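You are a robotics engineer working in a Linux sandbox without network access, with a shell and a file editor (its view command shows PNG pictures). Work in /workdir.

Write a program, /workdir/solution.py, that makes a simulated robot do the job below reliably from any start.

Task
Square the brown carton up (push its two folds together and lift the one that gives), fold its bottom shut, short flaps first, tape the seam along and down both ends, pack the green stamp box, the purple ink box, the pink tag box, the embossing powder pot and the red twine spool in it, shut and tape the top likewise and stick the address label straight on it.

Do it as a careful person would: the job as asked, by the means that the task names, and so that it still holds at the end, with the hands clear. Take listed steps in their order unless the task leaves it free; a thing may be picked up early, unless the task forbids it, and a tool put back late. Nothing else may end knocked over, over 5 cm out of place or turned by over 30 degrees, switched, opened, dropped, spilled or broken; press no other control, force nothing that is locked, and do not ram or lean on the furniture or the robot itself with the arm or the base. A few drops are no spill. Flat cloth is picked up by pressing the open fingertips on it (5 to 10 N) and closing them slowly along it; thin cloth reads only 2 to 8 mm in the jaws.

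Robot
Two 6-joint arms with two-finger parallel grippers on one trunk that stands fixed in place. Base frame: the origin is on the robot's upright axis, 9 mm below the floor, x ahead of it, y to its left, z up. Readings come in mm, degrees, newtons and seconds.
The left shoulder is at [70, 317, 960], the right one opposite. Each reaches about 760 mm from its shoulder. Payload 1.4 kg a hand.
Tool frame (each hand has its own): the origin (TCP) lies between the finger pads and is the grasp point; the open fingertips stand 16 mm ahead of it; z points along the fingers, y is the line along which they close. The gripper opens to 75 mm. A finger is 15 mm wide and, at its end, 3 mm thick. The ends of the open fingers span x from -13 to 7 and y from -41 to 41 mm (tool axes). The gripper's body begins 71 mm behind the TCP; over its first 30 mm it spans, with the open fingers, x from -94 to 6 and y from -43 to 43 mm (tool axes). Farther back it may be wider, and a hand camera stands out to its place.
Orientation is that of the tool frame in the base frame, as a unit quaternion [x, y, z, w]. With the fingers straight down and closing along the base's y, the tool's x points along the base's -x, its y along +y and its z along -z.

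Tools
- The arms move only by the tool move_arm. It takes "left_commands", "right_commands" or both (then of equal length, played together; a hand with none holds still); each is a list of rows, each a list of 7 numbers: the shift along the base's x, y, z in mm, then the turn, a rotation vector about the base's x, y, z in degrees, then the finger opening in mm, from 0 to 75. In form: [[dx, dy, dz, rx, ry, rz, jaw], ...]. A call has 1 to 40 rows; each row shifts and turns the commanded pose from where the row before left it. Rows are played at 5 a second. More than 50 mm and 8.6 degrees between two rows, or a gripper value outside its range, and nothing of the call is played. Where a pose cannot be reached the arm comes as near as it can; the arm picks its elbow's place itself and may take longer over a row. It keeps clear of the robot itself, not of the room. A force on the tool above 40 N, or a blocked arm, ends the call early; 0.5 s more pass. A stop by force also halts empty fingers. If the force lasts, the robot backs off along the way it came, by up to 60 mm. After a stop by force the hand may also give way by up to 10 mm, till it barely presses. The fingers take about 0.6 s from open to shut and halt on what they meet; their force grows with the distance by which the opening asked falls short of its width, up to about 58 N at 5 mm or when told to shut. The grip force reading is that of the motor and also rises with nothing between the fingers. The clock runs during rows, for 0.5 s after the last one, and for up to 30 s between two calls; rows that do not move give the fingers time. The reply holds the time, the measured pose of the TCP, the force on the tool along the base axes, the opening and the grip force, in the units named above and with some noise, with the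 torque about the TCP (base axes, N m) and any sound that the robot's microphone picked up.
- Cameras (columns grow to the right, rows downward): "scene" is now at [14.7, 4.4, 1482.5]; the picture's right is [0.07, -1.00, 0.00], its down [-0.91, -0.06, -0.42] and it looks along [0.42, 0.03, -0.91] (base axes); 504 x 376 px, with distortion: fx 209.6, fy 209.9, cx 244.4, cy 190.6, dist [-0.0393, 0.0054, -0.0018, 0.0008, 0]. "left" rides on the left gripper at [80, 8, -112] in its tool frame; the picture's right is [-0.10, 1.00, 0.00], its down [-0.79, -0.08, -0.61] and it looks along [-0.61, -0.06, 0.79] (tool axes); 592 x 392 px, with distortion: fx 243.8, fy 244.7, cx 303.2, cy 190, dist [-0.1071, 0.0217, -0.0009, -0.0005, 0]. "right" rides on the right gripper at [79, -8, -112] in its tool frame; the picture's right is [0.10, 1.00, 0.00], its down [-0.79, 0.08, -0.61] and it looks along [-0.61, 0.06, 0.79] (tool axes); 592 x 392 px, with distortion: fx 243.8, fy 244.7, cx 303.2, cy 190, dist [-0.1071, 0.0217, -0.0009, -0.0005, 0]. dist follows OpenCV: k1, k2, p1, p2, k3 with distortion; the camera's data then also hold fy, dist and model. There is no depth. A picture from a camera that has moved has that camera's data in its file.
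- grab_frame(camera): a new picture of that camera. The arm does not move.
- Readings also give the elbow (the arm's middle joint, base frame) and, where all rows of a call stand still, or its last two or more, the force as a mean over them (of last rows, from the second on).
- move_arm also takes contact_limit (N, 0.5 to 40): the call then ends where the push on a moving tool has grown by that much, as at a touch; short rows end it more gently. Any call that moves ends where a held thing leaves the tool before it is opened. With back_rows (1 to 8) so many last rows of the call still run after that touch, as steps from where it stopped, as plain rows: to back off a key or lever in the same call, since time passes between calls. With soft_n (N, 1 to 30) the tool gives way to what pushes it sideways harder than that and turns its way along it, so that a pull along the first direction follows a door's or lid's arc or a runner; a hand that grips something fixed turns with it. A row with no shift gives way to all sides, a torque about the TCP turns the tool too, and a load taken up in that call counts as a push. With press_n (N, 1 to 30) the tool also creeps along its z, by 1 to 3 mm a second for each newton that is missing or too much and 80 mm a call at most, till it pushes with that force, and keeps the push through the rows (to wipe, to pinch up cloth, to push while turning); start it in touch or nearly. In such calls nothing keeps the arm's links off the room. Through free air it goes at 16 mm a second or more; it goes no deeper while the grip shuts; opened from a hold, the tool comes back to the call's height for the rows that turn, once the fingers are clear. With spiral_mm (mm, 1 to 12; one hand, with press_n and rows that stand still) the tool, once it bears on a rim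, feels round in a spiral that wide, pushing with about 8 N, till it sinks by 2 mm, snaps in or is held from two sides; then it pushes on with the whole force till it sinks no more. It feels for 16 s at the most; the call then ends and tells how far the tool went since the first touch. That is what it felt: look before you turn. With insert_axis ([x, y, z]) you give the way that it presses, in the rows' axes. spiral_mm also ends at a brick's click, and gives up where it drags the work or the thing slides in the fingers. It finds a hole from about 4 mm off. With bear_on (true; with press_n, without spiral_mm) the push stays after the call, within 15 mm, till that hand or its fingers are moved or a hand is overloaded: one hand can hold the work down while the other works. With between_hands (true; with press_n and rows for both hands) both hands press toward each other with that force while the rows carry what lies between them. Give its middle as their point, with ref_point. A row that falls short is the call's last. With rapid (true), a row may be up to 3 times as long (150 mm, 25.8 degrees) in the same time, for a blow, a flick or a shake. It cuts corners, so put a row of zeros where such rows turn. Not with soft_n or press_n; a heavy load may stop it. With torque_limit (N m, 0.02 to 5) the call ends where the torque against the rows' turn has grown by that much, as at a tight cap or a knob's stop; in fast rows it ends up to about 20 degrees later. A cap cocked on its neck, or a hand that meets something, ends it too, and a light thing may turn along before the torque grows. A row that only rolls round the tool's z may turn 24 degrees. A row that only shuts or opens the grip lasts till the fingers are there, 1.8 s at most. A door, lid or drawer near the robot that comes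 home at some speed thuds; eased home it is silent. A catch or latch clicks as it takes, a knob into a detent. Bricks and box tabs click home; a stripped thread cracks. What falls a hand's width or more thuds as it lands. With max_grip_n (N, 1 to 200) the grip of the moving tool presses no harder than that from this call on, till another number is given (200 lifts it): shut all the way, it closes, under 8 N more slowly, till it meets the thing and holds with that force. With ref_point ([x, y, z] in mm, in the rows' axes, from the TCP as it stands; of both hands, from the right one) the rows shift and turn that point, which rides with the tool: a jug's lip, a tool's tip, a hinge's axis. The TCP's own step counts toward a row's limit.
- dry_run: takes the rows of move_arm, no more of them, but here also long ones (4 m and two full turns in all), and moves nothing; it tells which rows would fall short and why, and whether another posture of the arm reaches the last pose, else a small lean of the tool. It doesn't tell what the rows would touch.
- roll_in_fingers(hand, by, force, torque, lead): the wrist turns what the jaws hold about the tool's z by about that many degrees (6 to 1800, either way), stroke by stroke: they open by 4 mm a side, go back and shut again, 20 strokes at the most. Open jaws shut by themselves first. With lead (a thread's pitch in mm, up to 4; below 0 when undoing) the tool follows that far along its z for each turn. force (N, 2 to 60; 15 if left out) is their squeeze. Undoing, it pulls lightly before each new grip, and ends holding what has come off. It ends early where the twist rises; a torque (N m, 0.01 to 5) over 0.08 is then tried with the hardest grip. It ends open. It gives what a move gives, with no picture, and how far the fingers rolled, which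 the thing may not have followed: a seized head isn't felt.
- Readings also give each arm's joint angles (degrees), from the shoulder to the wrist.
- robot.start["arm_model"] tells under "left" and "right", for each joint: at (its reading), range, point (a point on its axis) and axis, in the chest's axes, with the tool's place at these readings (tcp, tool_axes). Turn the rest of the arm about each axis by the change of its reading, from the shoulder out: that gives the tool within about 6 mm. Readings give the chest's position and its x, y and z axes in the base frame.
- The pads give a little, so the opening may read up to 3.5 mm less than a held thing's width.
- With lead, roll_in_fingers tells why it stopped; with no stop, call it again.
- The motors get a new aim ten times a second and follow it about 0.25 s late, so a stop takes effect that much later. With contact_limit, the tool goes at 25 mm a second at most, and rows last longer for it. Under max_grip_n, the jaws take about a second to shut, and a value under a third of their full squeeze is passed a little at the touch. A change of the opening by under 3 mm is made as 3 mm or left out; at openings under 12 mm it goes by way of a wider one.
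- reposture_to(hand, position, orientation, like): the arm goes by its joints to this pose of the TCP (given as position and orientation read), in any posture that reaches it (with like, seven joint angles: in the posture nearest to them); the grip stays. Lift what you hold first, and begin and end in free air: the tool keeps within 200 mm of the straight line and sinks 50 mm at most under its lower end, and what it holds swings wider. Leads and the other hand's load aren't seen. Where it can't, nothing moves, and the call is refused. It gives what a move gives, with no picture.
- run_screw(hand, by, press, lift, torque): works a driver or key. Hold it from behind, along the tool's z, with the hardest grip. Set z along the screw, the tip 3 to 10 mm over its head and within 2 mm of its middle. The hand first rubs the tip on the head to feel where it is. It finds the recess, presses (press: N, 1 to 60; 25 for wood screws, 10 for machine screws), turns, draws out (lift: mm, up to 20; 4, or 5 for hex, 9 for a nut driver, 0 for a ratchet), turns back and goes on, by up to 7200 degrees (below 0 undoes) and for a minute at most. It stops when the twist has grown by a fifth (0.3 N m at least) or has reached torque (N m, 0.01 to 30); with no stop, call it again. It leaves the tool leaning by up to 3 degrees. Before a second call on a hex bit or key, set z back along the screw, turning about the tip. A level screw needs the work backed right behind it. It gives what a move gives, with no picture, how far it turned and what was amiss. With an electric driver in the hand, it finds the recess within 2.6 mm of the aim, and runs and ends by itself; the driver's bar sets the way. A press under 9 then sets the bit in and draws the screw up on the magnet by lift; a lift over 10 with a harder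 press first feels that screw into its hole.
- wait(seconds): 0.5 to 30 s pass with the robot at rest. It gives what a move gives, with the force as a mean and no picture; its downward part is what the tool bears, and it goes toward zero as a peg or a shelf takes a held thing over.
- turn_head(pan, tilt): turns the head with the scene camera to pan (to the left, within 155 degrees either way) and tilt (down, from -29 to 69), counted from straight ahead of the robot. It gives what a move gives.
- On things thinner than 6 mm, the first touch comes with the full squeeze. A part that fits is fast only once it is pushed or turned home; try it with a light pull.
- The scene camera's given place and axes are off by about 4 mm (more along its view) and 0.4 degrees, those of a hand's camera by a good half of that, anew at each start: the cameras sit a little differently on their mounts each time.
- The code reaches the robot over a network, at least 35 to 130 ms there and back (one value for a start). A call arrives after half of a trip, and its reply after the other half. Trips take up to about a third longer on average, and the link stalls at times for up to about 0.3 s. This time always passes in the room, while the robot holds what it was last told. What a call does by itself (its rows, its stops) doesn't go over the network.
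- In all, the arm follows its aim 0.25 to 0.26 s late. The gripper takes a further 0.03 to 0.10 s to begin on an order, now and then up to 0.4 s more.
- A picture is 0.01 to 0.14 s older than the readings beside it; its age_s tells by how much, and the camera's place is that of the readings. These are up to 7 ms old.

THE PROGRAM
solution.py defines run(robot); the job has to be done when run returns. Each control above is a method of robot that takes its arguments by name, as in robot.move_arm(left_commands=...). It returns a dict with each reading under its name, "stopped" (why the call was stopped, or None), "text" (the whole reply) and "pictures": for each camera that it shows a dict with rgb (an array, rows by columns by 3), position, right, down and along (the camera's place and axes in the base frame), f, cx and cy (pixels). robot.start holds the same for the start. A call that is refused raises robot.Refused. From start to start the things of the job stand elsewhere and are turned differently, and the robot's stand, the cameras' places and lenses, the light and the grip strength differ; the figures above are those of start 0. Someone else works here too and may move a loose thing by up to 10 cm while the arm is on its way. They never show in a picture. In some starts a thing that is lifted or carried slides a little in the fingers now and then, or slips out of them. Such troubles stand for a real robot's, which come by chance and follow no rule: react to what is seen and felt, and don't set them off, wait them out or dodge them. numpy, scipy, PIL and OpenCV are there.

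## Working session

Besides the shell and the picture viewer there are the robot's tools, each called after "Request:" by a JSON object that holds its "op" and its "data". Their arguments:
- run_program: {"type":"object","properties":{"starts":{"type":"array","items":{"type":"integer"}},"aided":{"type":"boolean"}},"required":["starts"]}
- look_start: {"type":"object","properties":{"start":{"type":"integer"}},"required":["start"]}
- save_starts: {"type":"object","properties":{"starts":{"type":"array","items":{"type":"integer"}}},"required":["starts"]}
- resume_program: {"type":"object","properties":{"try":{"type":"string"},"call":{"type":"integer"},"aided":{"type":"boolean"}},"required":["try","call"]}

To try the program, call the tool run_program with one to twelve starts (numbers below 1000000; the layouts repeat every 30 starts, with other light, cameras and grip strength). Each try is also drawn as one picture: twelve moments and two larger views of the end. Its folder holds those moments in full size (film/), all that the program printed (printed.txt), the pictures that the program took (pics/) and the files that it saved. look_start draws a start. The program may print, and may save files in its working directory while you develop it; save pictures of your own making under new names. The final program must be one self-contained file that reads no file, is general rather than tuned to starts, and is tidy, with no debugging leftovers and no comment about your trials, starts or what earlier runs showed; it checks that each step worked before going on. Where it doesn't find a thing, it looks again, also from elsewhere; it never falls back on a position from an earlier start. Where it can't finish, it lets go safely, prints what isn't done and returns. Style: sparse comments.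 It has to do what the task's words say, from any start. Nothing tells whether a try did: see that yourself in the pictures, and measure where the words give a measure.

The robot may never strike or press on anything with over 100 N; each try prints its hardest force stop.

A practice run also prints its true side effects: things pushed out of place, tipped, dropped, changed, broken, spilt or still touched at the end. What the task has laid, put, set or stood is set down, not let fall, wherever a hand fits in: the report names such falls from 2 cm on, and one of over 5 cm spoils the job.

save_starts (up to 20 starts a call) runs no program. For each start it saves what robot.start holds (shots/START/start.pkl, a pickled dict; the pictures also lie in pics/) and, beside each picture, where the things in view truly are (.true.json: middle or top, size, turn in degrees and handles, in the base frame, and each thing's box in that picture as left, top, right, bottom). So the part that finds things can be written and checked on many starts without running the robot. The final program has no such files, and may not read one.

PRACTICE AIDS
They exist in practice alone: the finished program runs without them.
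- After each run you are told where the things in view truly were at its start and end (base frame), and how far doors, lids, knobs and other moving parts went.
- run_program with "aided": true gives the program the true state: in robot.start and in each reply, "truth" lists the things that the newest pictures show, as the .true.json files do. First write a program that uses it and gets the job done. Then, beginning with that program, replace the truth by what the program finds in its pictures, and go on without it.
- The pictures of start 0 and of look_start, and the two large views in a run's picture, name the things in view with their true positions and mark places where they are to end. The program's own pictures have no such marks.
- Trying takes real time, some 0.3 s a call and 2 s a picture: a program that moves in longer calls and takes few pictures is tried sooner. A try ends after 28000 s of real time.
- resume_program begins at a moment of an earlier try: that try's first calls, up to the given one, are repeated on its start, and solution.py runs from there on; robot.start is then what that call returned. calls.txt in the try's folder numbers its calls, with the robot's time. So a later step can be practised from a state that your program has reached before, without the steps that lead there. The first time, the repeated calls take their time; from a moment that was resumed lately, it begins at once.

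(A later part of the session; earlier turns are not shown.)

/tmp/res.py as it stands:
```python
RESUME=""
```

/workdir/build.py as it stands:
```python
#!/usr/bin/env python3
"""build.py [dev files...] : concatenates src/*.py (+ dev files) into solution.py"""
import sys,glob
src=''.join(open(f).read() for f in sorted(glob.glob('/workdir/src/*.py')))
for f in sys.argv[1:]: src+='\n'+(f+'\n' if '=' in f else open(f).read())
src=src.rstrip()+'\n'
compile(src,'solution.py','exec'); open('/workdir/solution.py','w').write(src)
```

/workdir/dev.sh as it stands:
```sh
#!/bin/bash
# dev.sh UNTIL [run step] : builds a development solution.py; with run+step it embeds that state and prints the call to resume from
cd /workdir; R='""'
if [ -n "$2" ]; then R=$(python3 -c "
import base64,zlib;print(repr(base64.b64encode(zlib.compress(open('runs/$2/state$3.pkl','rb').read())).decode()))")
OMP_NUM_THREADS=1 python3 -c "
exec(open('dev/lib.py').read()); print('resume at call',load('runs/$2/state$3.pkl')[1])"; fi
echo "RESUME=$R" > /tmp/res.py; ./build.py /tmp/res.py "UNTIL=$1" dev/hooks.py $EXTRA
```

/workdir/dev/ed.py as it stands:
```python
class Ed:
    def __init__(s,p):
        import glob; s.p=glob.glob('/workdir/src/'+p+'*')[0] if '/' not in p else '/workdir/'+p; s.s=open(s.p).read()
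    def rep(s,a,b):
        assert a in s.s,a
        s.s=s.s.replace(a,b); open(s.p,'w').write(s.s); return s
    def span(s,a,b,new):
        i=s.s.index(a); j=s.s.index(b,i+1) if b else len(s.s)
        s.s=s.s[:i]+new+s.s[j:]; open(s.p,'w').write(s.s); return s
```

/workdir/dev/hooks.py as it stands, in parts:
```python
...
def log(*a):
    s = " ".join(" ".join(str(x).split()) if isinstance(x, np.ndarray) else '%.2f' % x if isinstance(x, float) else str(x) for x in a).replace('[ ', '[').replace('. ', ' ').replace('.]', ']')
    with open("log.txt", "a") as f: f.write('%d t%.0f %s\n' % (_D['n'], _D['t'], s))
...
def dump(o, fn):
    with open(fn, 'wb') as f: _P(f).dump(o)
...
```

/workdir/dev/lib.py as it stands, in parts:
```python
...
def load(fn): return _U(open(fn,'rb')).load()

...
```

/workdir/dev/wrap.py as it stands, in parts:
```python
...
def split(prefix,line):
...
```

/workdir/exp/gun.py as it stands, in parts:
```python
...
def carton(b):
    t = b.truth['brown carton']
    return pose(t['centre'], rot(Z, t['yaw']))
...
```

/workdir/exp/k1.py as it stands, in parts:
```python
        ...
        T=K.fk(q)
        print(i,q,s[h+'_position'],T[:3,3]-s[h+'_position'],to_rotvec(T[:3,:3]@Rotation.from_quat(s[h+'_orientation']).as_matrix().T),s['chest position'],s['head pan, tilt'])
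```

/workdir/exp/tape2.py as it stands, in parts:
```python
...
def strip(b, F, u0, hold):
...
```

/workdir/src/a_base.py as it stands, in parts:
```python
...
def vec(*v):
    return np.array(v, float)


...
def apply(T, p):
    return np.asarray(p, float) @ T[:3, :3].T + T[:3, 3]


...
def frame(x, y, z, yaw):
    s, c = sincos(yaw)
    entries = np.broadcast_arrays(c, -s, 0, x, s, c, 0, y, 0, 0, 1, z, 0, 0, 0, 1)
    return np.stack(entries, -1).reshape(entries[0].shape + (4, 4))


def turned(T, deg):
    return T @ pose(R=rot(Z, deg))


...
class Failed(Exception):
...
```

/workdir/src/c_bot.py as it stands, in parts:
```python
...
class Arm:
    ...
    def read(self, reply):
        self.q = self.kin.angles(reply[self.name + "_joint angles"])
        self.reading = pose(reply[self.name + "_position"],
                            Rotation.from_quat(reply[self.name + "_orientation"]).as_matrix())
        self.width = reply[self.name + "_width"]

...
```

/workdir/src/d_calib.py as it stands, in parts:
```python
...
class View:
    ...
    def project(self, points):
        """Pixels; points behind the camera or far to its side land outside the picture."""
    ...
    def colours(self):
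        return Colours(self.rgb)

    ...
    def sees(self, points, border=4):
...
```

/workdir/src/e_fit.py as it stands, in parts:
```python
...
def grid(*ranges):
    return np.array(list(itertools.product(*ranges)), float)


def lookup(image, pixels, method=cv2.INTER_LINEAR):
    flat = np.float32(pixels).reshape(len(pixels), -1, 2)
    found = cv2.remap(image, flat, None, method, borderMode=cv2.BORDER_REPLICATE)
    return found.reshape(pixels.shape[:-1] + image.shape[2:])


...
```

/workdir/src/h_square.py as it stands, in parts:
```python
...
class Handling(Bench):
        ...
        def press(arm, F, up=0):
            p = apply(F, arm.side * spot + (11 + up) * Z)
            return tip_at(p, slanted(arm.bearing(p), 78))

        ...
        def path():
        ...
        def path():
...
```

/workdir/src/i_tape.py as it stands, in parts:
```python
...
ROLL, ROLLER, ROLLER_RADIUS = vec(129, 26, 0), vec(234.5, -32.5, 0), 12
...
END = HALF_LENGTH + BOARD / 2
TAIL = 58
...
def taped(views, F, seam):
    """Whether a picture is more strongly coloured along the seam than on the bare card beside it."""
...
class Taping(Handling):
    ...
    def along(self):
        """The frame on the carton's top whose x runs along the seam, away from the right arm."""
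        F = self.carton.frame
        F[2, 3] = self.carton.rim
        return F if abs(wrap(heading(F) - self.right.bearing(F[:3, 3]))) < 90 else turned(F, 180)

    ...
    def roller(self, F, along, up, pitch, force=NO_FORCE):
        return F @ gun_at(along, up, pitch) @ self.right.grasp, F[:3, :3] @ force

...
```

```bash
cd /workdir
ls runs/107_start260; ls runs/107_start260/film; ls runs/107_start260/pics | grep -c png; ls runs/107_start260/pics | grep png | tail -5; sed -n '1,3p;300,312p' runs/107_start260/calls.txt | cut -c1-200; cat dev/sc.py; ls dev
```

```text
calls.txt
film
film.png
pics
printed.txt
solution.py
00_0s.png
01_354s.png
02_487s.png
03_702s.png
04_864s.png
05_921s.png
06_971s.png
07_1023s.png
08_1068s.png
09_1105s.png
10_1121s.png
11_1160s.png
218
586_scene.png
587_left.png
601_scene.png
602_scene.png
603_right.png
1 1.2 s turn_head
2 5.2 s move_arm
3 5.3 s grab_frame
300 596.9 s move_arm
301 600.8 s move_arm
302 603.6 s move_arm
303 603.8 s grab_frame
304 603.9 s grab_frame
305 610.3 s move_arm
306 610.5 s grab_frame
307 611.9 s move_arm
308 612.8 s move_arm
309 613.7 s move_arm
310 615.4 s move_arm
311 618.0 s move_arm
312 619.9 s move_arm
#!/usr/bin/env python3
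"""sc.py RUNDIR FIRST [COUNT] : montage of the scene pictures from that number on"""
import sys,glob,cv2,numpy as np
d,first=sys.argv[1],int(sys.argv[2]); n=int(sys.argv[3]) if len(sys.argv)>3 else 12
fs=[f for f in sorted(glob.glob(f'/workdir/runs/{d}/pics/*_scene.png')) if int(f.split('/')[-1].split('_')[0])>=first][:n]
ims=[]
for f in fs:
    im=cv2.resize(cv2.imread(f)[60:320,90:420],None,fx=1.1,fy=1.1,interpolation=cv2.INTER_CUBIC); cv2.putText(im,f.split('/')[-1][:3],(4,16),0,.55,(0,255,255),2); ims.append(im)
ims+=[0*ims[0]]*(-len(ims)%4)
cv2.imwrite(sys.argv[4] if len(sys.argv)>4 else '/workdir/v/m.png',np.vstack([np.hstack(ims[i:i+4]) for i in range(0,len(ims),4)]))
cache
cal1.py
col.py
collect.py
ed.py
fake.py
fake_patch.py
fk.sh
fric.py
hooks.py
lg.sh
lib.py
places.py
plan.py
poses.py
probe.py
refit.py
sc.py
survey20.py
t1.py
t10.py
t11.py
t12.py
t13.py
t14.py
t2.py
t3.py
t30.py
t31.py
t32.py
t33.py
t34.py
t4.py
t40.py
t41.py
t42.py
t43.py
t44.py
t45.py
t5.py
t50.py
t51.py
t52.py
t53.py
t54.py
t6.py
t60.py
t61.py
t62.py
t63.py
t64.py
t65.py
t7.py
t70.py
t71.py
t72.py
t8.py
t9.py
wrap.py
x1.py
x10.py
x2.py
x3.py
x4.py
x5.py
x6.py
x7.py
x8.py
x9.py
```

```bash
cd /workdir && sed -n '/def tape(self/,$p' src/i_tape.py; grep -n "def " src/i_tape.py src/k_label.py
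```

```text
    def tape(self):
        """Two strips overlap on the seam; each ends down one wall, so the carton is turned round between them."""
        (left, right), carton = self.arms, self.carton
        poses = [(right, gun_at(*at) @ GUN_GRASP)
                 for at in ((92, 36, 42), (-140, 10, 33), (-136, -TAIL, 30), (-125, -TAIL, 56))]
        poses += [(left, T) for T in (holder_at(left, -42, 3), brace_at(left, 5))]
        place = self.best_place(poses, right.bearing(self.station[:3, 3]) - 9)
        for first in True, False:
            yaw = carton.values[3]
            self.stance = yaw + wrap(heading(place) - yaw, 180) - 180 * (not first), place[:3, 3]
            self.face(*self.stance, (14, 5))
            self.insist(self.tape_strip, first)
            self.insist(self.return_gun)

    def tape_strip(self, first):
        right = self.right
        if not self.faces(*self.stance, (28, 11)):
            self.return_gun()
            self.face(*self.stance, (14, 5))
        self.take_gun()
        self.tape_top(first)
        self.tape_end()
        self.reach({right: shifted(self.gun_home @ right.grasp, 90 * Z)})
        self.find(self.carton, "scene", self.left, loose=(1, 3))
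        F, views = self.along(), self.look("scene")
        top, wall = grid(range(-95, 80 if first else 96, 10), [0], [2]), grid([-END], [0], range(-45, -10, 5))
        if not taped(views, F, wall):
            self.reach({right: self.roller(F, 30 - END, 130, 25)[0]})
            views += self.look(right)
        if not (taped(views, F, top) and taped(views, F, wall)):
            raise Failed("the tape does not stick")

    def turn_over(self):
        self.insist(self.lay_down)
        self.insist(self.set_upright)

    def lay_down(self):
        self.face_robot()
        if not self.roll((-42, 130), HALF_WIDTH + BOARD / 2, HALF_HEIGHT + FLAP, lying=True, bottom_shut=True):
            raise Failed("the carton does not tip onto its side")

    def set_upright(self):
        if not self.roll((-35, 83), HALF_HEIGHT + 4, HALF_WIDTH + BOARD / 2, lying=False, bottom_shut=True):
            raise Failed("the carton does not tip onto its bottom")


src/i_tape.py:15:def gun_at(along, up, pitch):
src/i_tape.py:19:def holder_at(arm, across, up):
src/i_tape.py:23:def brace_at(arm, out):
src/i_tape.py:27:def taped(views, F, seam):
src/i_tape.py:39:    def along(self):
src/i_tape.py:45:    def awkwardness(self, poses, jaw, wanted=6):
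src/i_tape.py:50:    def near_home(self, steps):
src/i_tape.py:56:    def choose_home(self):
src/i_tape.py:64:    def plan_laying(self, grasp, width):
src/i_tape.py:76:    def choose_grip(self):
src/i_tape.py:95:    def lift_gun(self):
src/i_tape.py:96:        def hover():
src/i_tape.py:117:    def put_gun(self):
src/i_tape.py:119:        def plan():
src/i_tape.py:143:    def take_gun(self):
src/i_tape.py:153:    def gun_sits(self):
src/i_tape.py:157:    def check_gun(self, *cameras):
src/i_tape.py:162:    def return_gun(self):
src/i_tape.py:171:    def roller(self, F, along, up, pitch, force=NO_FORCE):
src/i_tape.py:174:    def tack(self, F, start):
src/i_tape.py:188:    def tape_top(self, first):
src/i_tape.py:190:        def hover():
src/i_tape.py:220:    def tape_end(self):
src/i_tape.py:222:        def press(*stages):
src/i_tape.py:248:    def tape(self):
src/i_tape.py:262:    def tape_strip(self, first):
src/i_tape.py:280:    def turn_over(self):
src/i_tape.py:284:    def lay_down(self):
src/i_tape.py:289:    def set_upright(self):
src/k_label.py:7:def pincher(arm, along, up, dip, swing):
src/k_label.py:13:    def laying(self, along, up):
src/k_label.py:16:    def label_spot(self):
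src/k_label.py:19:    def dab(self, x, y, up, force=0):
src/k_label.py:22:    def take_label(self):
src/k_label.py:24:        def at(along, up, dip=44):
src/k_label.py:27:        def cost(swing):
src/k_label.py:34:        def hover():
src/k_label.py:55:    def stick_label(self):
```

```bash
cd /workdir && cat > dev/chk.py <<'E'
#!/usr/bin/env python3
"""chk.py RUN OUT starts : per try, the four tape checks, the packed carton and the end"""
import sys,glob,cv2,json,numpy as np
R,out,*N=sys.argv[1:]; rows=[]
def crop(f,w=230):
    im=cv2.imread(f); h=cv2.cvtColor(cv2.GaussianBlur(im,(0,0),2),cv2.COLOR_BGR2HSV)
    c=json.load(open(f[:-4]+'.json')); d=np.array(P)-c['position']; z=d@c['along']; fx=c.get('f',c.get('fx'))
    u,v=c['cx']+fx*(d@c['right'])/z,c['cy']+fx*(d@c['down'])/z
    return cv2.resize(cv2.getRectSubPix(im,(135,135),(u,v)),(w,w),interpolation=cv2.INTER_CUBIC)
for n in N:
    fs=sorted(glob.glob(f'/workdir/runs/{R}_start{n}/pics/*.png'),key=lambda f:int(f.split('/')[-1].split('_')[0]))
    groups=[];last=-9
    for f in fs:
        k=int(f.split('/')[-1].split('_')[0])
        if k>last+1: groups.append([])
        groups[-1].append(f); last=k
    pat=[''.join(f.split('_')[-1][0] for f in g) for g in groups]
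    P=(450,25,820)
    tapes=[g[2] for g,p in zip(groups,pat) if p=='sls']; i=max(i for i,p in enumerate(pat) if p=='l')
    inside=cv2.imread(groups[i][0])
    ims=[crop(f) for f in tapes[:2]]+[cv2.resize(inside,(347,230)),crop(groups[i+1][0])]+[crop(f) for f in tapes[-2:]]+[crop([f for f in fs if 'scene' in f][-1])]
    row=np.hstack(ims); cv2.putText(row,f'{n} ({len(tapes)})',(4,16),0,.55,(0,255,255),2); rows.append(row)
cv2.imwrite(out,np.vstack(rows))
E
chmod +x dev/chk.py; dev/chk.py 107 v/m.png 260 261 262 263 264 265; dev/chk.py 107 v/m2.png 266 267 268 269 270 271
```

```text
(no output)
```

View /workdir/v/m.png

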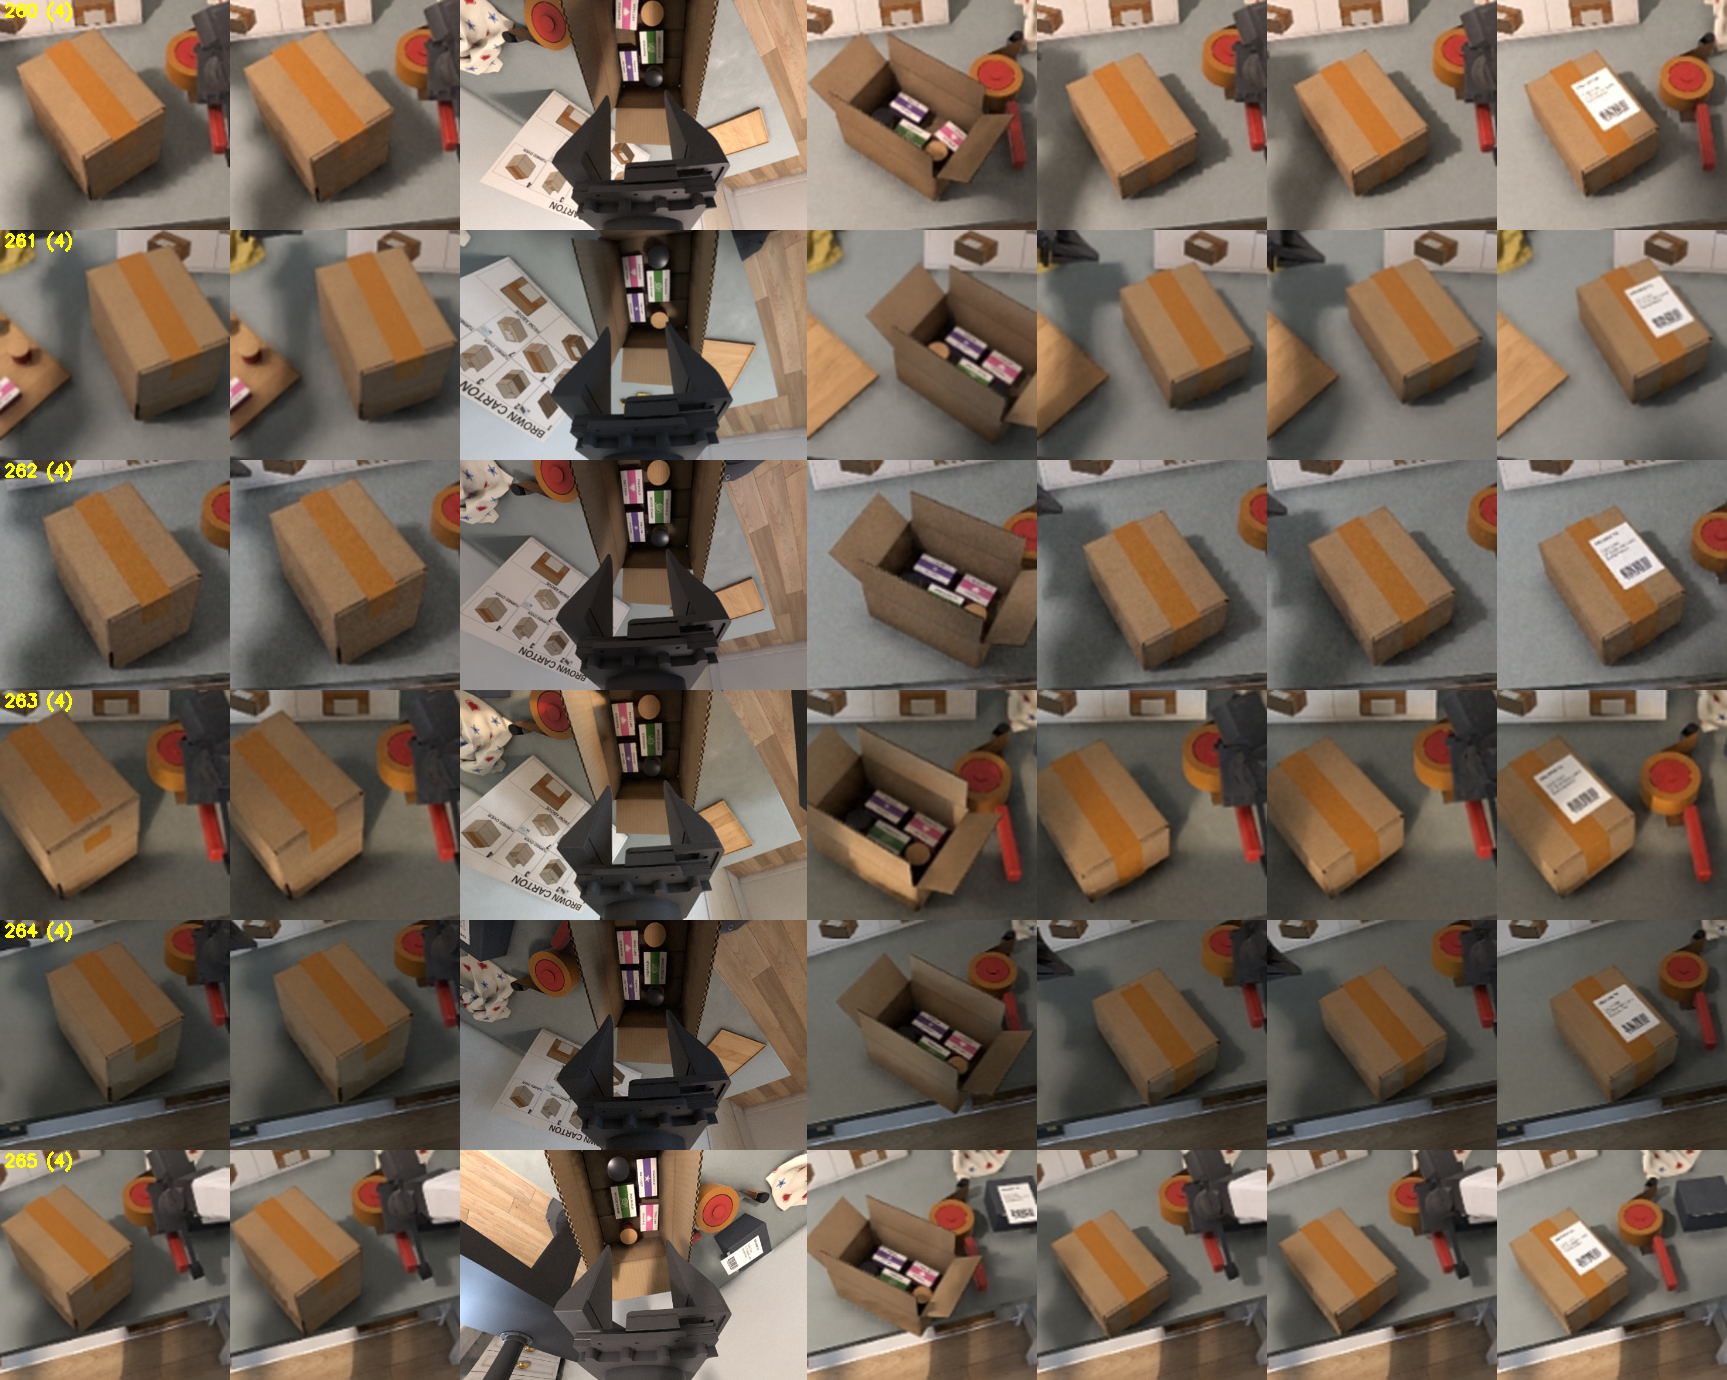

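View /workdir/v/m2.png

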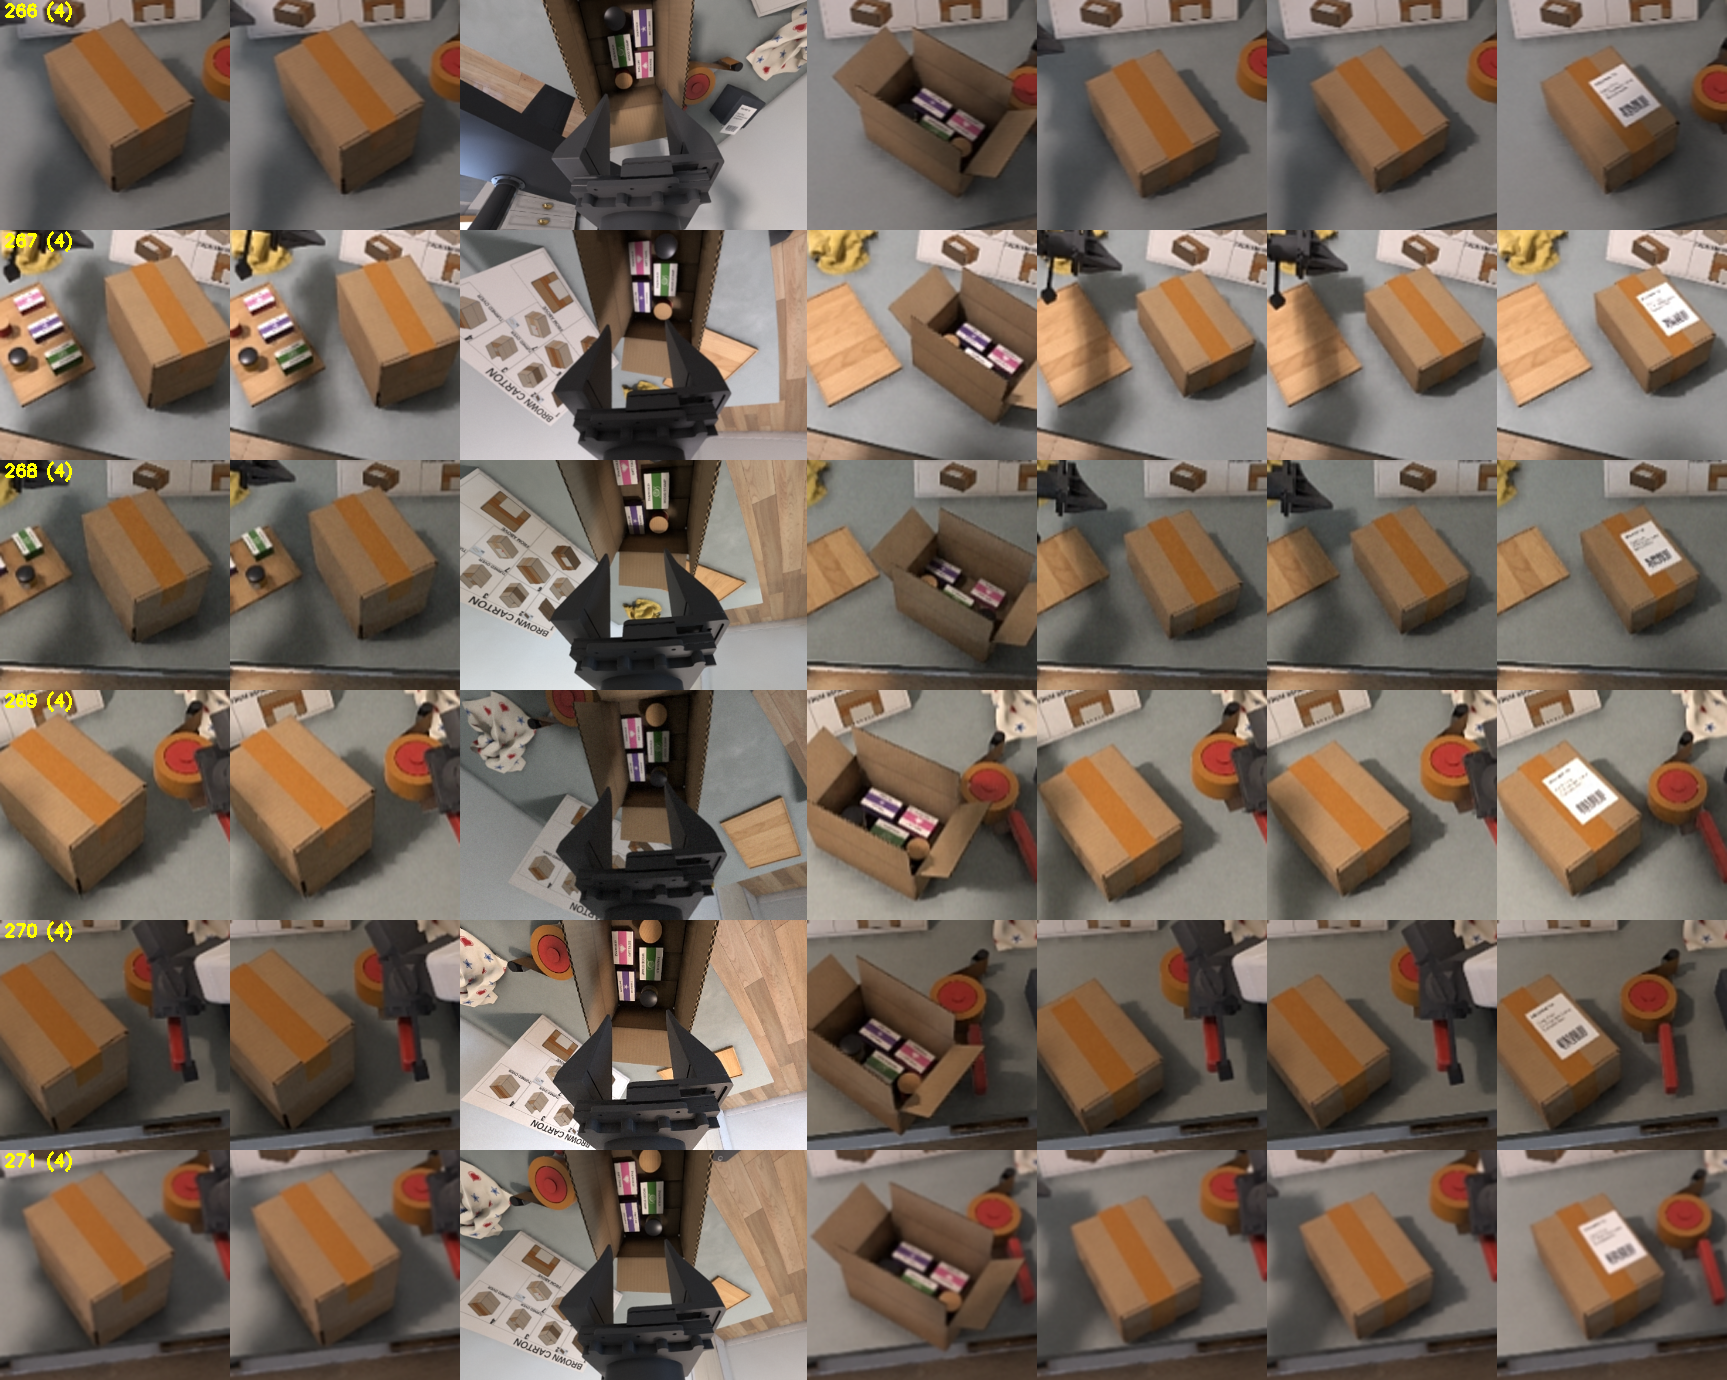

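```bash
cd /workdir && cat > /tmp/z.py <<'E'
import glob,cv2,numpy as np
def G(n):
    fs=sorted(glob.glob(f'/workdir/runs/107_start{n}/pics/*.png'),key=lambda f:int(f.split('/')[-1].split('_')[0]))
    groups=[];last=-9
    for f in fs:
        k=int(f.split('/')[-1].split('_')[0])
        if k>last+1: groups.append([])
        groups[-1].append(f); last=k
    return groups,[''.join(f.split('_')[-1][0] for f in g) for g in groups]
def c(f,u,v,s): return cv2.resize(cv2.getRectSubPix(cv2.imread(f),(s,s),(u,v)),(400,400),interpolation=cv2.INTER_CUBIC)
g,p=G(263); t=[x for x,q in zip(g,p) if q=='sls']; i=max(i for i,q in enumerate(p) if q=='l')
r1=[c(t[0][2],215,215,70),c(t[1][2],185,170,70),c(t[2][2],215,220,70),c(t[3][2],215,220,70)]
r2=[]
for n in 260,268:
    g,p=G(n); L=[i for i,q in enumerate(p) if q=='l']; print(n,len(L))
    r2+=[c(g[L[-1]][0],310,95,190), c(g[L[-3]][0],310,95,190) if n==260 else c(g[L[-5]][0],310,120,240)]
im=np.vstack([np.hstack(r1),np.hstack(r2)]); cv2.imwrite('/workdir/v/m.png',np.uint8(255*(im/255)**0.8))
E
python3 /tmp/z.py; sed -n '1,37p;171,246p' src/i_tape.py
```

```text
260 10
268 11
# ---------------------------------------------------------------- taping

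ROLL, ROLLER, ROLLER_RADIUS = vec(129, 26, 0), vec(234.5, -32.5, 0), 12
GUN_GRASP = pose((48, 0, -4), rot(Y, -35) @ DOWN)
GUN_GRIPS = [(GUN_GRASP, 21)]
GUN_GRIPS += [(pose(R=rot(X, roll)) @ pose((x, 0, 6), rot(Y, tilt) @ rot(Z, turn) @ DOWN), 35 if roll % 180 else 21)
              for roll, x, tilt, turn in grid((0, 90, 180, 270), (20, 42), (-35, -18, 0, 18, 35), (0, 180))]
GUN_GRIPS += [(pose(ROLL, rot(X, 90) @ rot(Y, tilt) @ rot(Z, turn) @ DOWN) @ pose(-30 * Z), 53)
              for tilt, turn in grid(range(0, 360, 20), (0, 180))]
GUN_CORNERS = tape_gun((0, 0, 0, 0)).corners
END = HALF_LENGTH + BOARD / 2
TAIL = 58


def gun_at(along, up, pitch):
    return tip_at((along, 0, up), rot(Y, pitch) @ rot(X, 90), ROLLER)


def holder_at(arm, across, up):
    return tip_at((-74, across, up), level(arm, -90, 28))


def brace_at(arm, out):
    return tip_at((END + 1 + out, 0, -25), level(arm, -112, 14))


def taped(views, F, seam):
    """Whether a picture is more strongly coloured along the seam than on the bare card beside it."""
    points = apply(F, seam[:, None] + grid([0], (-12, 12, -48, 48), [0]))
    gain = np.array([lookup(view.colours.strength, view.project(points)) for view in views]) @ vec(1, 1, -1, -1) / 2
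    seen = np.array([view.sees(points).all(1) for view in views])
    log("  taped", seen.mean(1), 100 * gain[-1] * seen[-1])
    return np.any(seen & (gain > 0.15), 0).sum() >= max(0.7 * seen.any(0).sum(), 3)


class Taping(Handling):
    gun_home, gun_rests = None, True
    def roller(self, F, along, up, pitch, force=NO_FORCE):
        return F @ gun_at(along, up, pitch) @ self.right.grasp, F[:3, :3] @ force

    def tack(self, F, start):
        """Rolls the tape's end onto the seam till it is heard to unwind; gives the roller's track, or None."""
        right = self.right
        for aside in 4, 16, -8:
            track, self.heard = F @ pose(aside * Y), ""
            self.go(right, self.roller(track, start, 36, 42), speed=18)
            self.settle(right, times=1)
            self.go(right, self.roller(track, start, ROLLER_RADIUS, 42, -4 * Z),
                    *[self.roller(track, u, ROLLER_RADIUS, 42, -11 * Z) for u in (start, start - 32)], speed=5)
            log("  tack", apply(inv(F), right.tip), self.heard)
            if "rip" in self.heard:
                return track
            self.go(right, *[self.roller(track, start - 22, up, 42) for up in (ROLLER_RADIUS, 36)], speed=8)

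    def tape_top(self, first):
        """Rolls tape along the seam to its near end; for the first strip the left hand keeps the flaps down."""
        def hover():
            F = self.along()
            if first:
                return {right: self.roller(F @ pose(-80 * Y), 60, 90, 30)[0], left: F @ holder_at(left, -42, 90)}
            return {right: self.roller(F, start, 70, 42)[0], left: F @ shifted(brace_at(left, 40), 30 * Z)}

        (left, right), start = self.arms, END - 16 if first else -50
        self.approach(self.carton, hover, "scene", left)
        self.check_gun("scene", right)
        if not self.faces(*self.stance, (28, 11)):
            raise Failed("the carton has moved")
        F = self.along()
        if first:
            self.go(left, F @ holder_at(left, -42, 60), (F @ holder_at(left, -42, 25), -3 * Z),
                    (F @ holder_at(left, -30, 3), -8 * Z), speed=9)
            log("  holder", apply(inv(F), left.tip))
        track = self.tack(F, start)
        if track is None:
            for arm, T in hover().items():
                self.go(arm, T, speed=10)
            self.put_gun()
            raise Failed("the tape does not take on the seam")
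        if first:
            self.go(left, *[F @ holder_at(left, *stage) for stage in ((-30, 8), (0, 20), (130, 40))], speed=25)
        self.go(right, *[self.roller(track, u, ROLLER_RADIUS, 38, -8 * Z) for u in (start - 45, 8 - END)], speed=8)
        log("  end", apply(inv(F), right.tip))
        self.go(right, *[self.roller(track, 8 - END, up, 38) for up in (ROLLER_RADIUS, 24)],
                self.roller(F, -END - 28, 18, 35), speed=10)
        self.carton.flaps[:] = 89

    def tape_end(self):
        """Rolls the tape down the near wall till it is heard to unwind; then tilts the blade onto it."""
        def press(*stages):
            self.move({right: [self.roller(track, wall, up, pitch, push * X) for up, pitch, push in stages],
                       left: [(F @ brace_at(left, 0), -push * (F[:3, 0] + 0.35 * Z)) for _, _, push in stages]}, 4, 3)
            log("  wall", stages[-1], apply(inv(F), right.tip), apply(inv(F), left.tip), self.heard)

        (left, right), F, wall = self.arms, self.along(), -END - ROLLER_RADIUS
        self.reach({left: F @ brace_at(left, 30), right: self.roller(F, wall - 16, 10, 33)[0]})
        for aside in -2, -13, 9:
            self.carton.fit(self.look("scene"), 60, 10)
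            self.check_gun("scene")
            F = self.along()
            track, self.heard = F @ pose(aside * Y), ""
            self.move({left: [F @ brace_at(left, 4)], right: [self.roller(track, wall - 9, -25, 30)]}, 10)
            self.settle(right, times=1)
            press((-25, 30, 0), (-25, 30, 2), (-25, 30, 7), (-8, 30, 7), (-TAIL, 30, 7))
            if self.heard.count("rip") > 1:
                break
            press((-TAIL, 30, 0))
            self.move({left: [F @ brace_at(left, 15)],
                       right: [self.roller(track, wall - 12, up, 30) for up in (-TAIL, -15)]}, 10)
        else:
            self.go(right, self.roller(track, wall - 9, -TAIL, 32), speed=10)
        press((-TAIL, 32, 5), (-TAIL, 56, 5), (-TAIL, 56, 0))
        self.move({left: [F @ brace_at(left, 30), F @ shifted(brace_at(left, 40), vec(0, 90, 70))],
                   right: [self.roller(F, wall - 25, 5 - TAIL, 50), self.roller(F, wall - 15, 50, 45)]}, 18)
```

View /workdir/v/m.png

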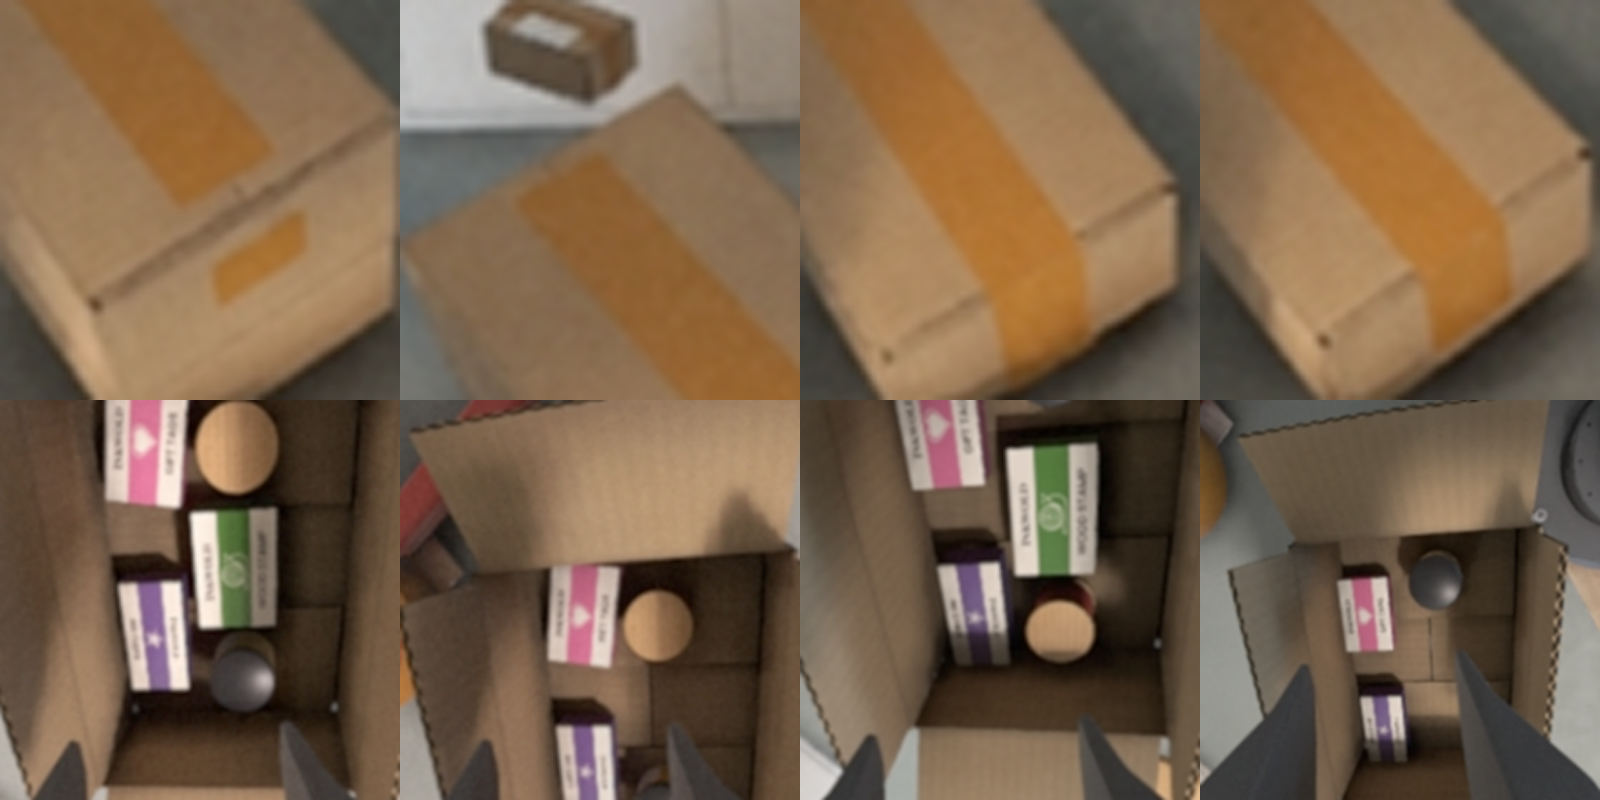

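```bash
cd /workdir
cat > /tmp/t.py <<'E'
exec(open('/workdir/dev/lib.py').read())
import re
out=[]
for lg in sorted(glob.glob('/workdir/runs/0[78]*/log.txt')+glob.glob('/workdir/runs/10*/log.txt')):
    L=[l for l in open(lg) if 'miss' not in l]; d=os.path.dirname(lg); end=None
    for a,b in zip(L,L[1:]):
        if '  end [' in a: end=a.split('end')[1].strip()
        if 'fit carton ok' in a and ' taped ' in b:
            fn=d+'/f%03d_carton.pkl'%int(a.split()[0])
            try: c,before,views,_,kw=load(fn)
            except Exception as e: continue
            F=frame(*c.values[:2],c.rim,c.values[3]); F=F if F[0,0]+F[1,0]>0 else turned(F,180)
            seam=np.vstack([grid(np.arange(24,0,-4)-END,[0],[2]),grid([-END],[0],np.arange(0,-70,-5))])
            v=views[0]; points = apply(F, seam[:, None] + grid([0], (-12, 12, -48, 48), [0]))
            g=lookup(v.colours.strength, v.project(points))@vec(1,1,-1,-1)/2
            im,_=crop(v,apply(F,(-END,0,-10)),65,130)
            out.append((fn[14:],end,g,v.sees(points).all(1),im))
pickle.dump(out,open('/tmp/gaps.pkl','wb'))
print(len(out)); G=np.array([o[2] for o in out]); print((100*np.nanpercentile(G,(2,10,50,90),axis=0)).round().astype(int))
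out.sort(key=lambda o:o[2][2:10].min()/o[2][:2].mean())
for o in out[:24]: print(o[0][:-11],o[1],(100*o[2][:13]).round().astype(int),o[3][:13].all())
cv2.imwrite('/workdir/v/m.png',np.vstack([np.hstack([o[4] for o in out[i:i+12]]) for i in (0,12,24)]))
E
OMP_NUM_THREADS=1 python3 /tmp/t.py
```

```text
145
[[53 45 26  9  8 10 16 23 21 11  4  1  0  0 -1  0  0 -1 -1  0]
 [56 57 58 60 55 46 41 36 28 19 16 15 15 15 15 15 15 14 12  8]
 [61 61 62 63 62 52 46 46 43 40 37 35 35 35 35 35 32 28 24 18]
 [67 68 69 70 68 61 61 66 67 66 66 65 64 64 64 61 56 51 46 46]]
088_start157/f515 [-91.2 -10.1 10 ] [ 2  0 -2 -7 -2  5 17 25 31 37 42 44 46] True
085_start138/f580 [-96.2 -1.5 11.7] [54 47 28 10  2 -1  5 10 16 21 25 28 29] True
100_start223/f185 [-95.4 1.3 12.2] [53 33 13  3  1  0  0  4  8 17 26 36 43] True
106_start255/f612 [-101.6 3.8 9.5] [68 68 69 72 75 57 42 35 21  9  2  0 -1] True
106_start255/f710 [-99.7 2.7 10.3] [67 69 70 72 75 54 41 36 22 11  4  1  0] True
106_start255/f636 [-100.2 4.4 9.7] [67 68 69 71 74 56 42 36 23 11  4  1  0] True
100_start214/f209 [-97.1 0.9 10.4] [61 61 62 64 64 50 40 36 23 12  9  8  8] True
106_start255/f660 [-102 5.3 9.9] [63 64 65 68 72 62 37 35 25 13  4  0 -1] True
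106_start221/f239 [-97.5 1.6 12.3] [62 62 64 67 62 48 44 40 29 16 12 11 10] True
100_start214/f273 [-96.9 -0.1 9.4] [61 61 61 64 64 49 41 38 27 17 13 12 11] True
085_start143/f255 [-93.7 -2.9 11.3] [60 60 61 61 53 46 42 32 22 17 16 16 15] True
100_start220/f576 [-99.5 1.5 9.7] [64 64 63 62 62 52 43 39 30 19 14 16 18] True
100_start214/f574 [-98.7 2.7 9.1] [59 59 59 61 62 51 38 35 28 17 10  7  7] True
085_start143/f554 [-97.3 -6.6 8.8] [61 61 62 63 56 46 38 32 24 18 15 15 15] True
085_start143/f490 [-97.8 -3.7 9.3] [61 62 63 64 58 47 40 35 26 19 15 15 15] True
106_start221/f480 [-98.7 -2.8 9.6] [62 62 63 67 65 55 43 37 30 19 14 10 11] True
106_start233/f516 [-97.7 0.8 9.3] [61 62 63 65 62 51 42 37 29 20 14 13 12] True
100_start214/f510 [-98.5 2.4 9.6] [60 60 60 63 63 54 41 35 28 20 14 12 12] True
085_start143/f193 [-94.1 -5.8 11.6] [62 62 63 65 59 49 45 42 31 21 17 16 16] True
106_start233/f580 [-96.8 0.3 9.1] [63 63 64 64 61 52 42 36 29 23 17 14 14] True
106_start221/f175 [-97.9 0.2 13.1] [65 64 64 66 65 51 46 44 33 23 18 17 17] True
085_start144/f490 [-96.1 1 13.6] [61 62 63 64 61 51 42 36 29 22 19 18 18] True
100_start225/f237 [-99.2 2.1 10.8] [60 61 61 63 60 45 43 38 28 22 20 19 19] True
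100_start220/f514 [-98.7 -1 9 ] [59 61 63 63 53 43 34 30 26 23 22 22 23] True
```

View /workdir/v/m.png

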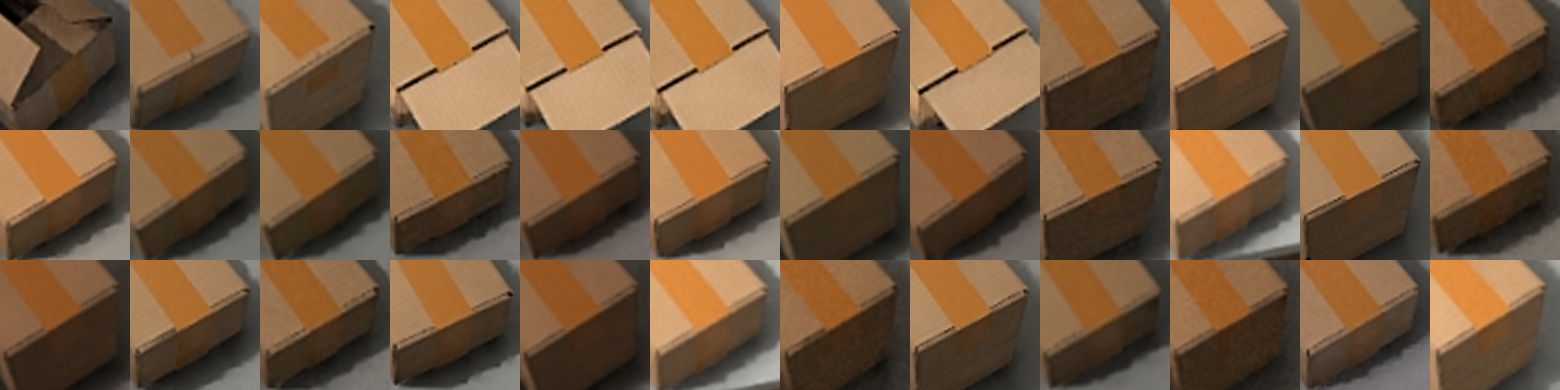

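```bash
cd /workdir && python3 -c "
import pickle,numpy as np
o=pickle.load(open('/tmp/gaps.pkl','rb')); print(sum(not x[3][3:7].all() for x in o), np.sort([np.sort(x[2][3:7])[1] for x in o])[:8].round(2))
print(np.percentile([float(x[1][1:].split()[0]) for x in o],(0,5,50,95,100)))"
cat > /tmp/e.py <<'E'
exec(open('/workdir/dev/ed.py').read())
e=Ed('i_')
e.rep('''(left, right), start = self.arms, END - 16 if first else -50
''','''(left, right), start, stop = self.arms, END - 16 if first else -50, 7 - END - self.overrun
''').rep("for u in (start - 45, 8 - END)]","for u in (start - 45, stop)]").rep("self.roller(track, 8 - END, up, 38)","self.roller(track, stop, up, 38)")
e.rep('''self.roller(track, wall - 9, -25, 30)''','''self.roller(track, wall - 9, landing, 30)''')
e.rep('''press((-25, 30, 0), (-25, 30, 2), (-25, 30, 7), (-8, 30, 7), (-TAIL, 30, 7))''','''press(*[(landing, 30, push) for push in (0, 2, 7)], (landing + 14, 30, 7), (-TAIL, 30, 7))''')
e.rep('''(left, right), F, wall = self.arms, self.along(), -END - ROLLER_RADIUS
''','''(left, right), F, wall, landing = self.arms, self.along(), -END - ROLLER_RADIUS, self.overrun - 21
''')
e.rep('''            yaw = carton.values[3]
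            self.stance =''','''            yaw, self.overrun = carton.values[3], 0
            self.stance =''')
e.rep('''            raise Failed("the tape does not stick")
''','''            raise Failed("the tape does not stick")
        if not taped(views, F, grid(vec(12, 8, 4, 0) - END, [0], [2])):
            self.overrun += 4
            raise Failed("the tape does not reach round the edge")
''')
E
python3 /tmp/e.py
cat > /tmp/p1.py <<'E'
_ts=Taping.tape_strip; _F=[-7,-3]
def _ts2(self, first):
    if len(_F)==1+first: self.overrun=_F.pop(0)
    log('  overrun',self.overrun); _ts(self,first)
Taping.tape_strip=_ts2
E
EXTRA=/tmp/p1.py ./dev.sh 4 100_start223 4
```

```text
0 [-0.02  0.    0.02  0.04  0.41  0.43  0.45  0.46]
[-145.8  -101.94  -98.2   -94.32  -91.2 ]
resume at call 138
```

```bash
cd /workdir && python3 -c "
import pickle,numpy as np
o=pickle.load(open('/tmp/gaps.pkl','rb'))
for x in o:
    if np.sort(x[2][3:7])[1]<.2 or float(x[1][1:].split()[0])<-103: print(x[0],x[1],(100*x[2][:10]).round())"; grep -H "  end \[" runs/*/log.txt | awk -F'[][]' '{split($2,a," "); if (a[1]<-104 || a[3]<5) print}' | cut -c1-90; cat runs/*/log.txt | grep -c "  end \["
```

```text
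085_start138/f580_carton.pkl [-96.2 -1.5 11.7] [54. 47. 28. 10.  2. -1.  5. 10. 16. 21.]
085_start142/f552_carton.pkl [-145.8 -4.3 -36.9] [61. 63. 62. 52. 41. 41. 40. 39. 38. 38.]
088_start157/f515_carton.pkl [-91.2 -10.1 10 ] [ 2. -0. -2. -7. -2.  5. 17. 25. 31. 37.]
100_start223/f185_carton.pkl [-95.4 1.3 12.2] [53. 33. 13.  3.  1.  0.  0.  4.  8. 17.]
100_start227/f472_carton.pkl [-104.7 12.2 9.3] [-2. -3. -4. -0.  9. 11.  4.  5.  8. 11.]
runs/066_start42/log.txt:529 t1054   end [-149.4 -5.5 -46 ]
runs/066_start42/log.txt:568 t1130   end [-163.8 -56.7 -78.9]
runs/066_start42/log.txt:625 t1222   end [-133.9 7.5 -15.8]
runs/075_start54/log.txt:524 t970   end [-104.8 -0.4 11.4]
runs/075_start84/log.txt:179 t334   end [-104.8 4.9 16.4]
runs/075_start84/log.txt:263 t497   end [-105.1 4 14.8]
runs/085_start142/log.txt:540 t1005   end [-145.8 -4.3 -36.9]
runs/100_start227/log.txt:460 t898   end [-104.7 12.2 9.3]
397
```

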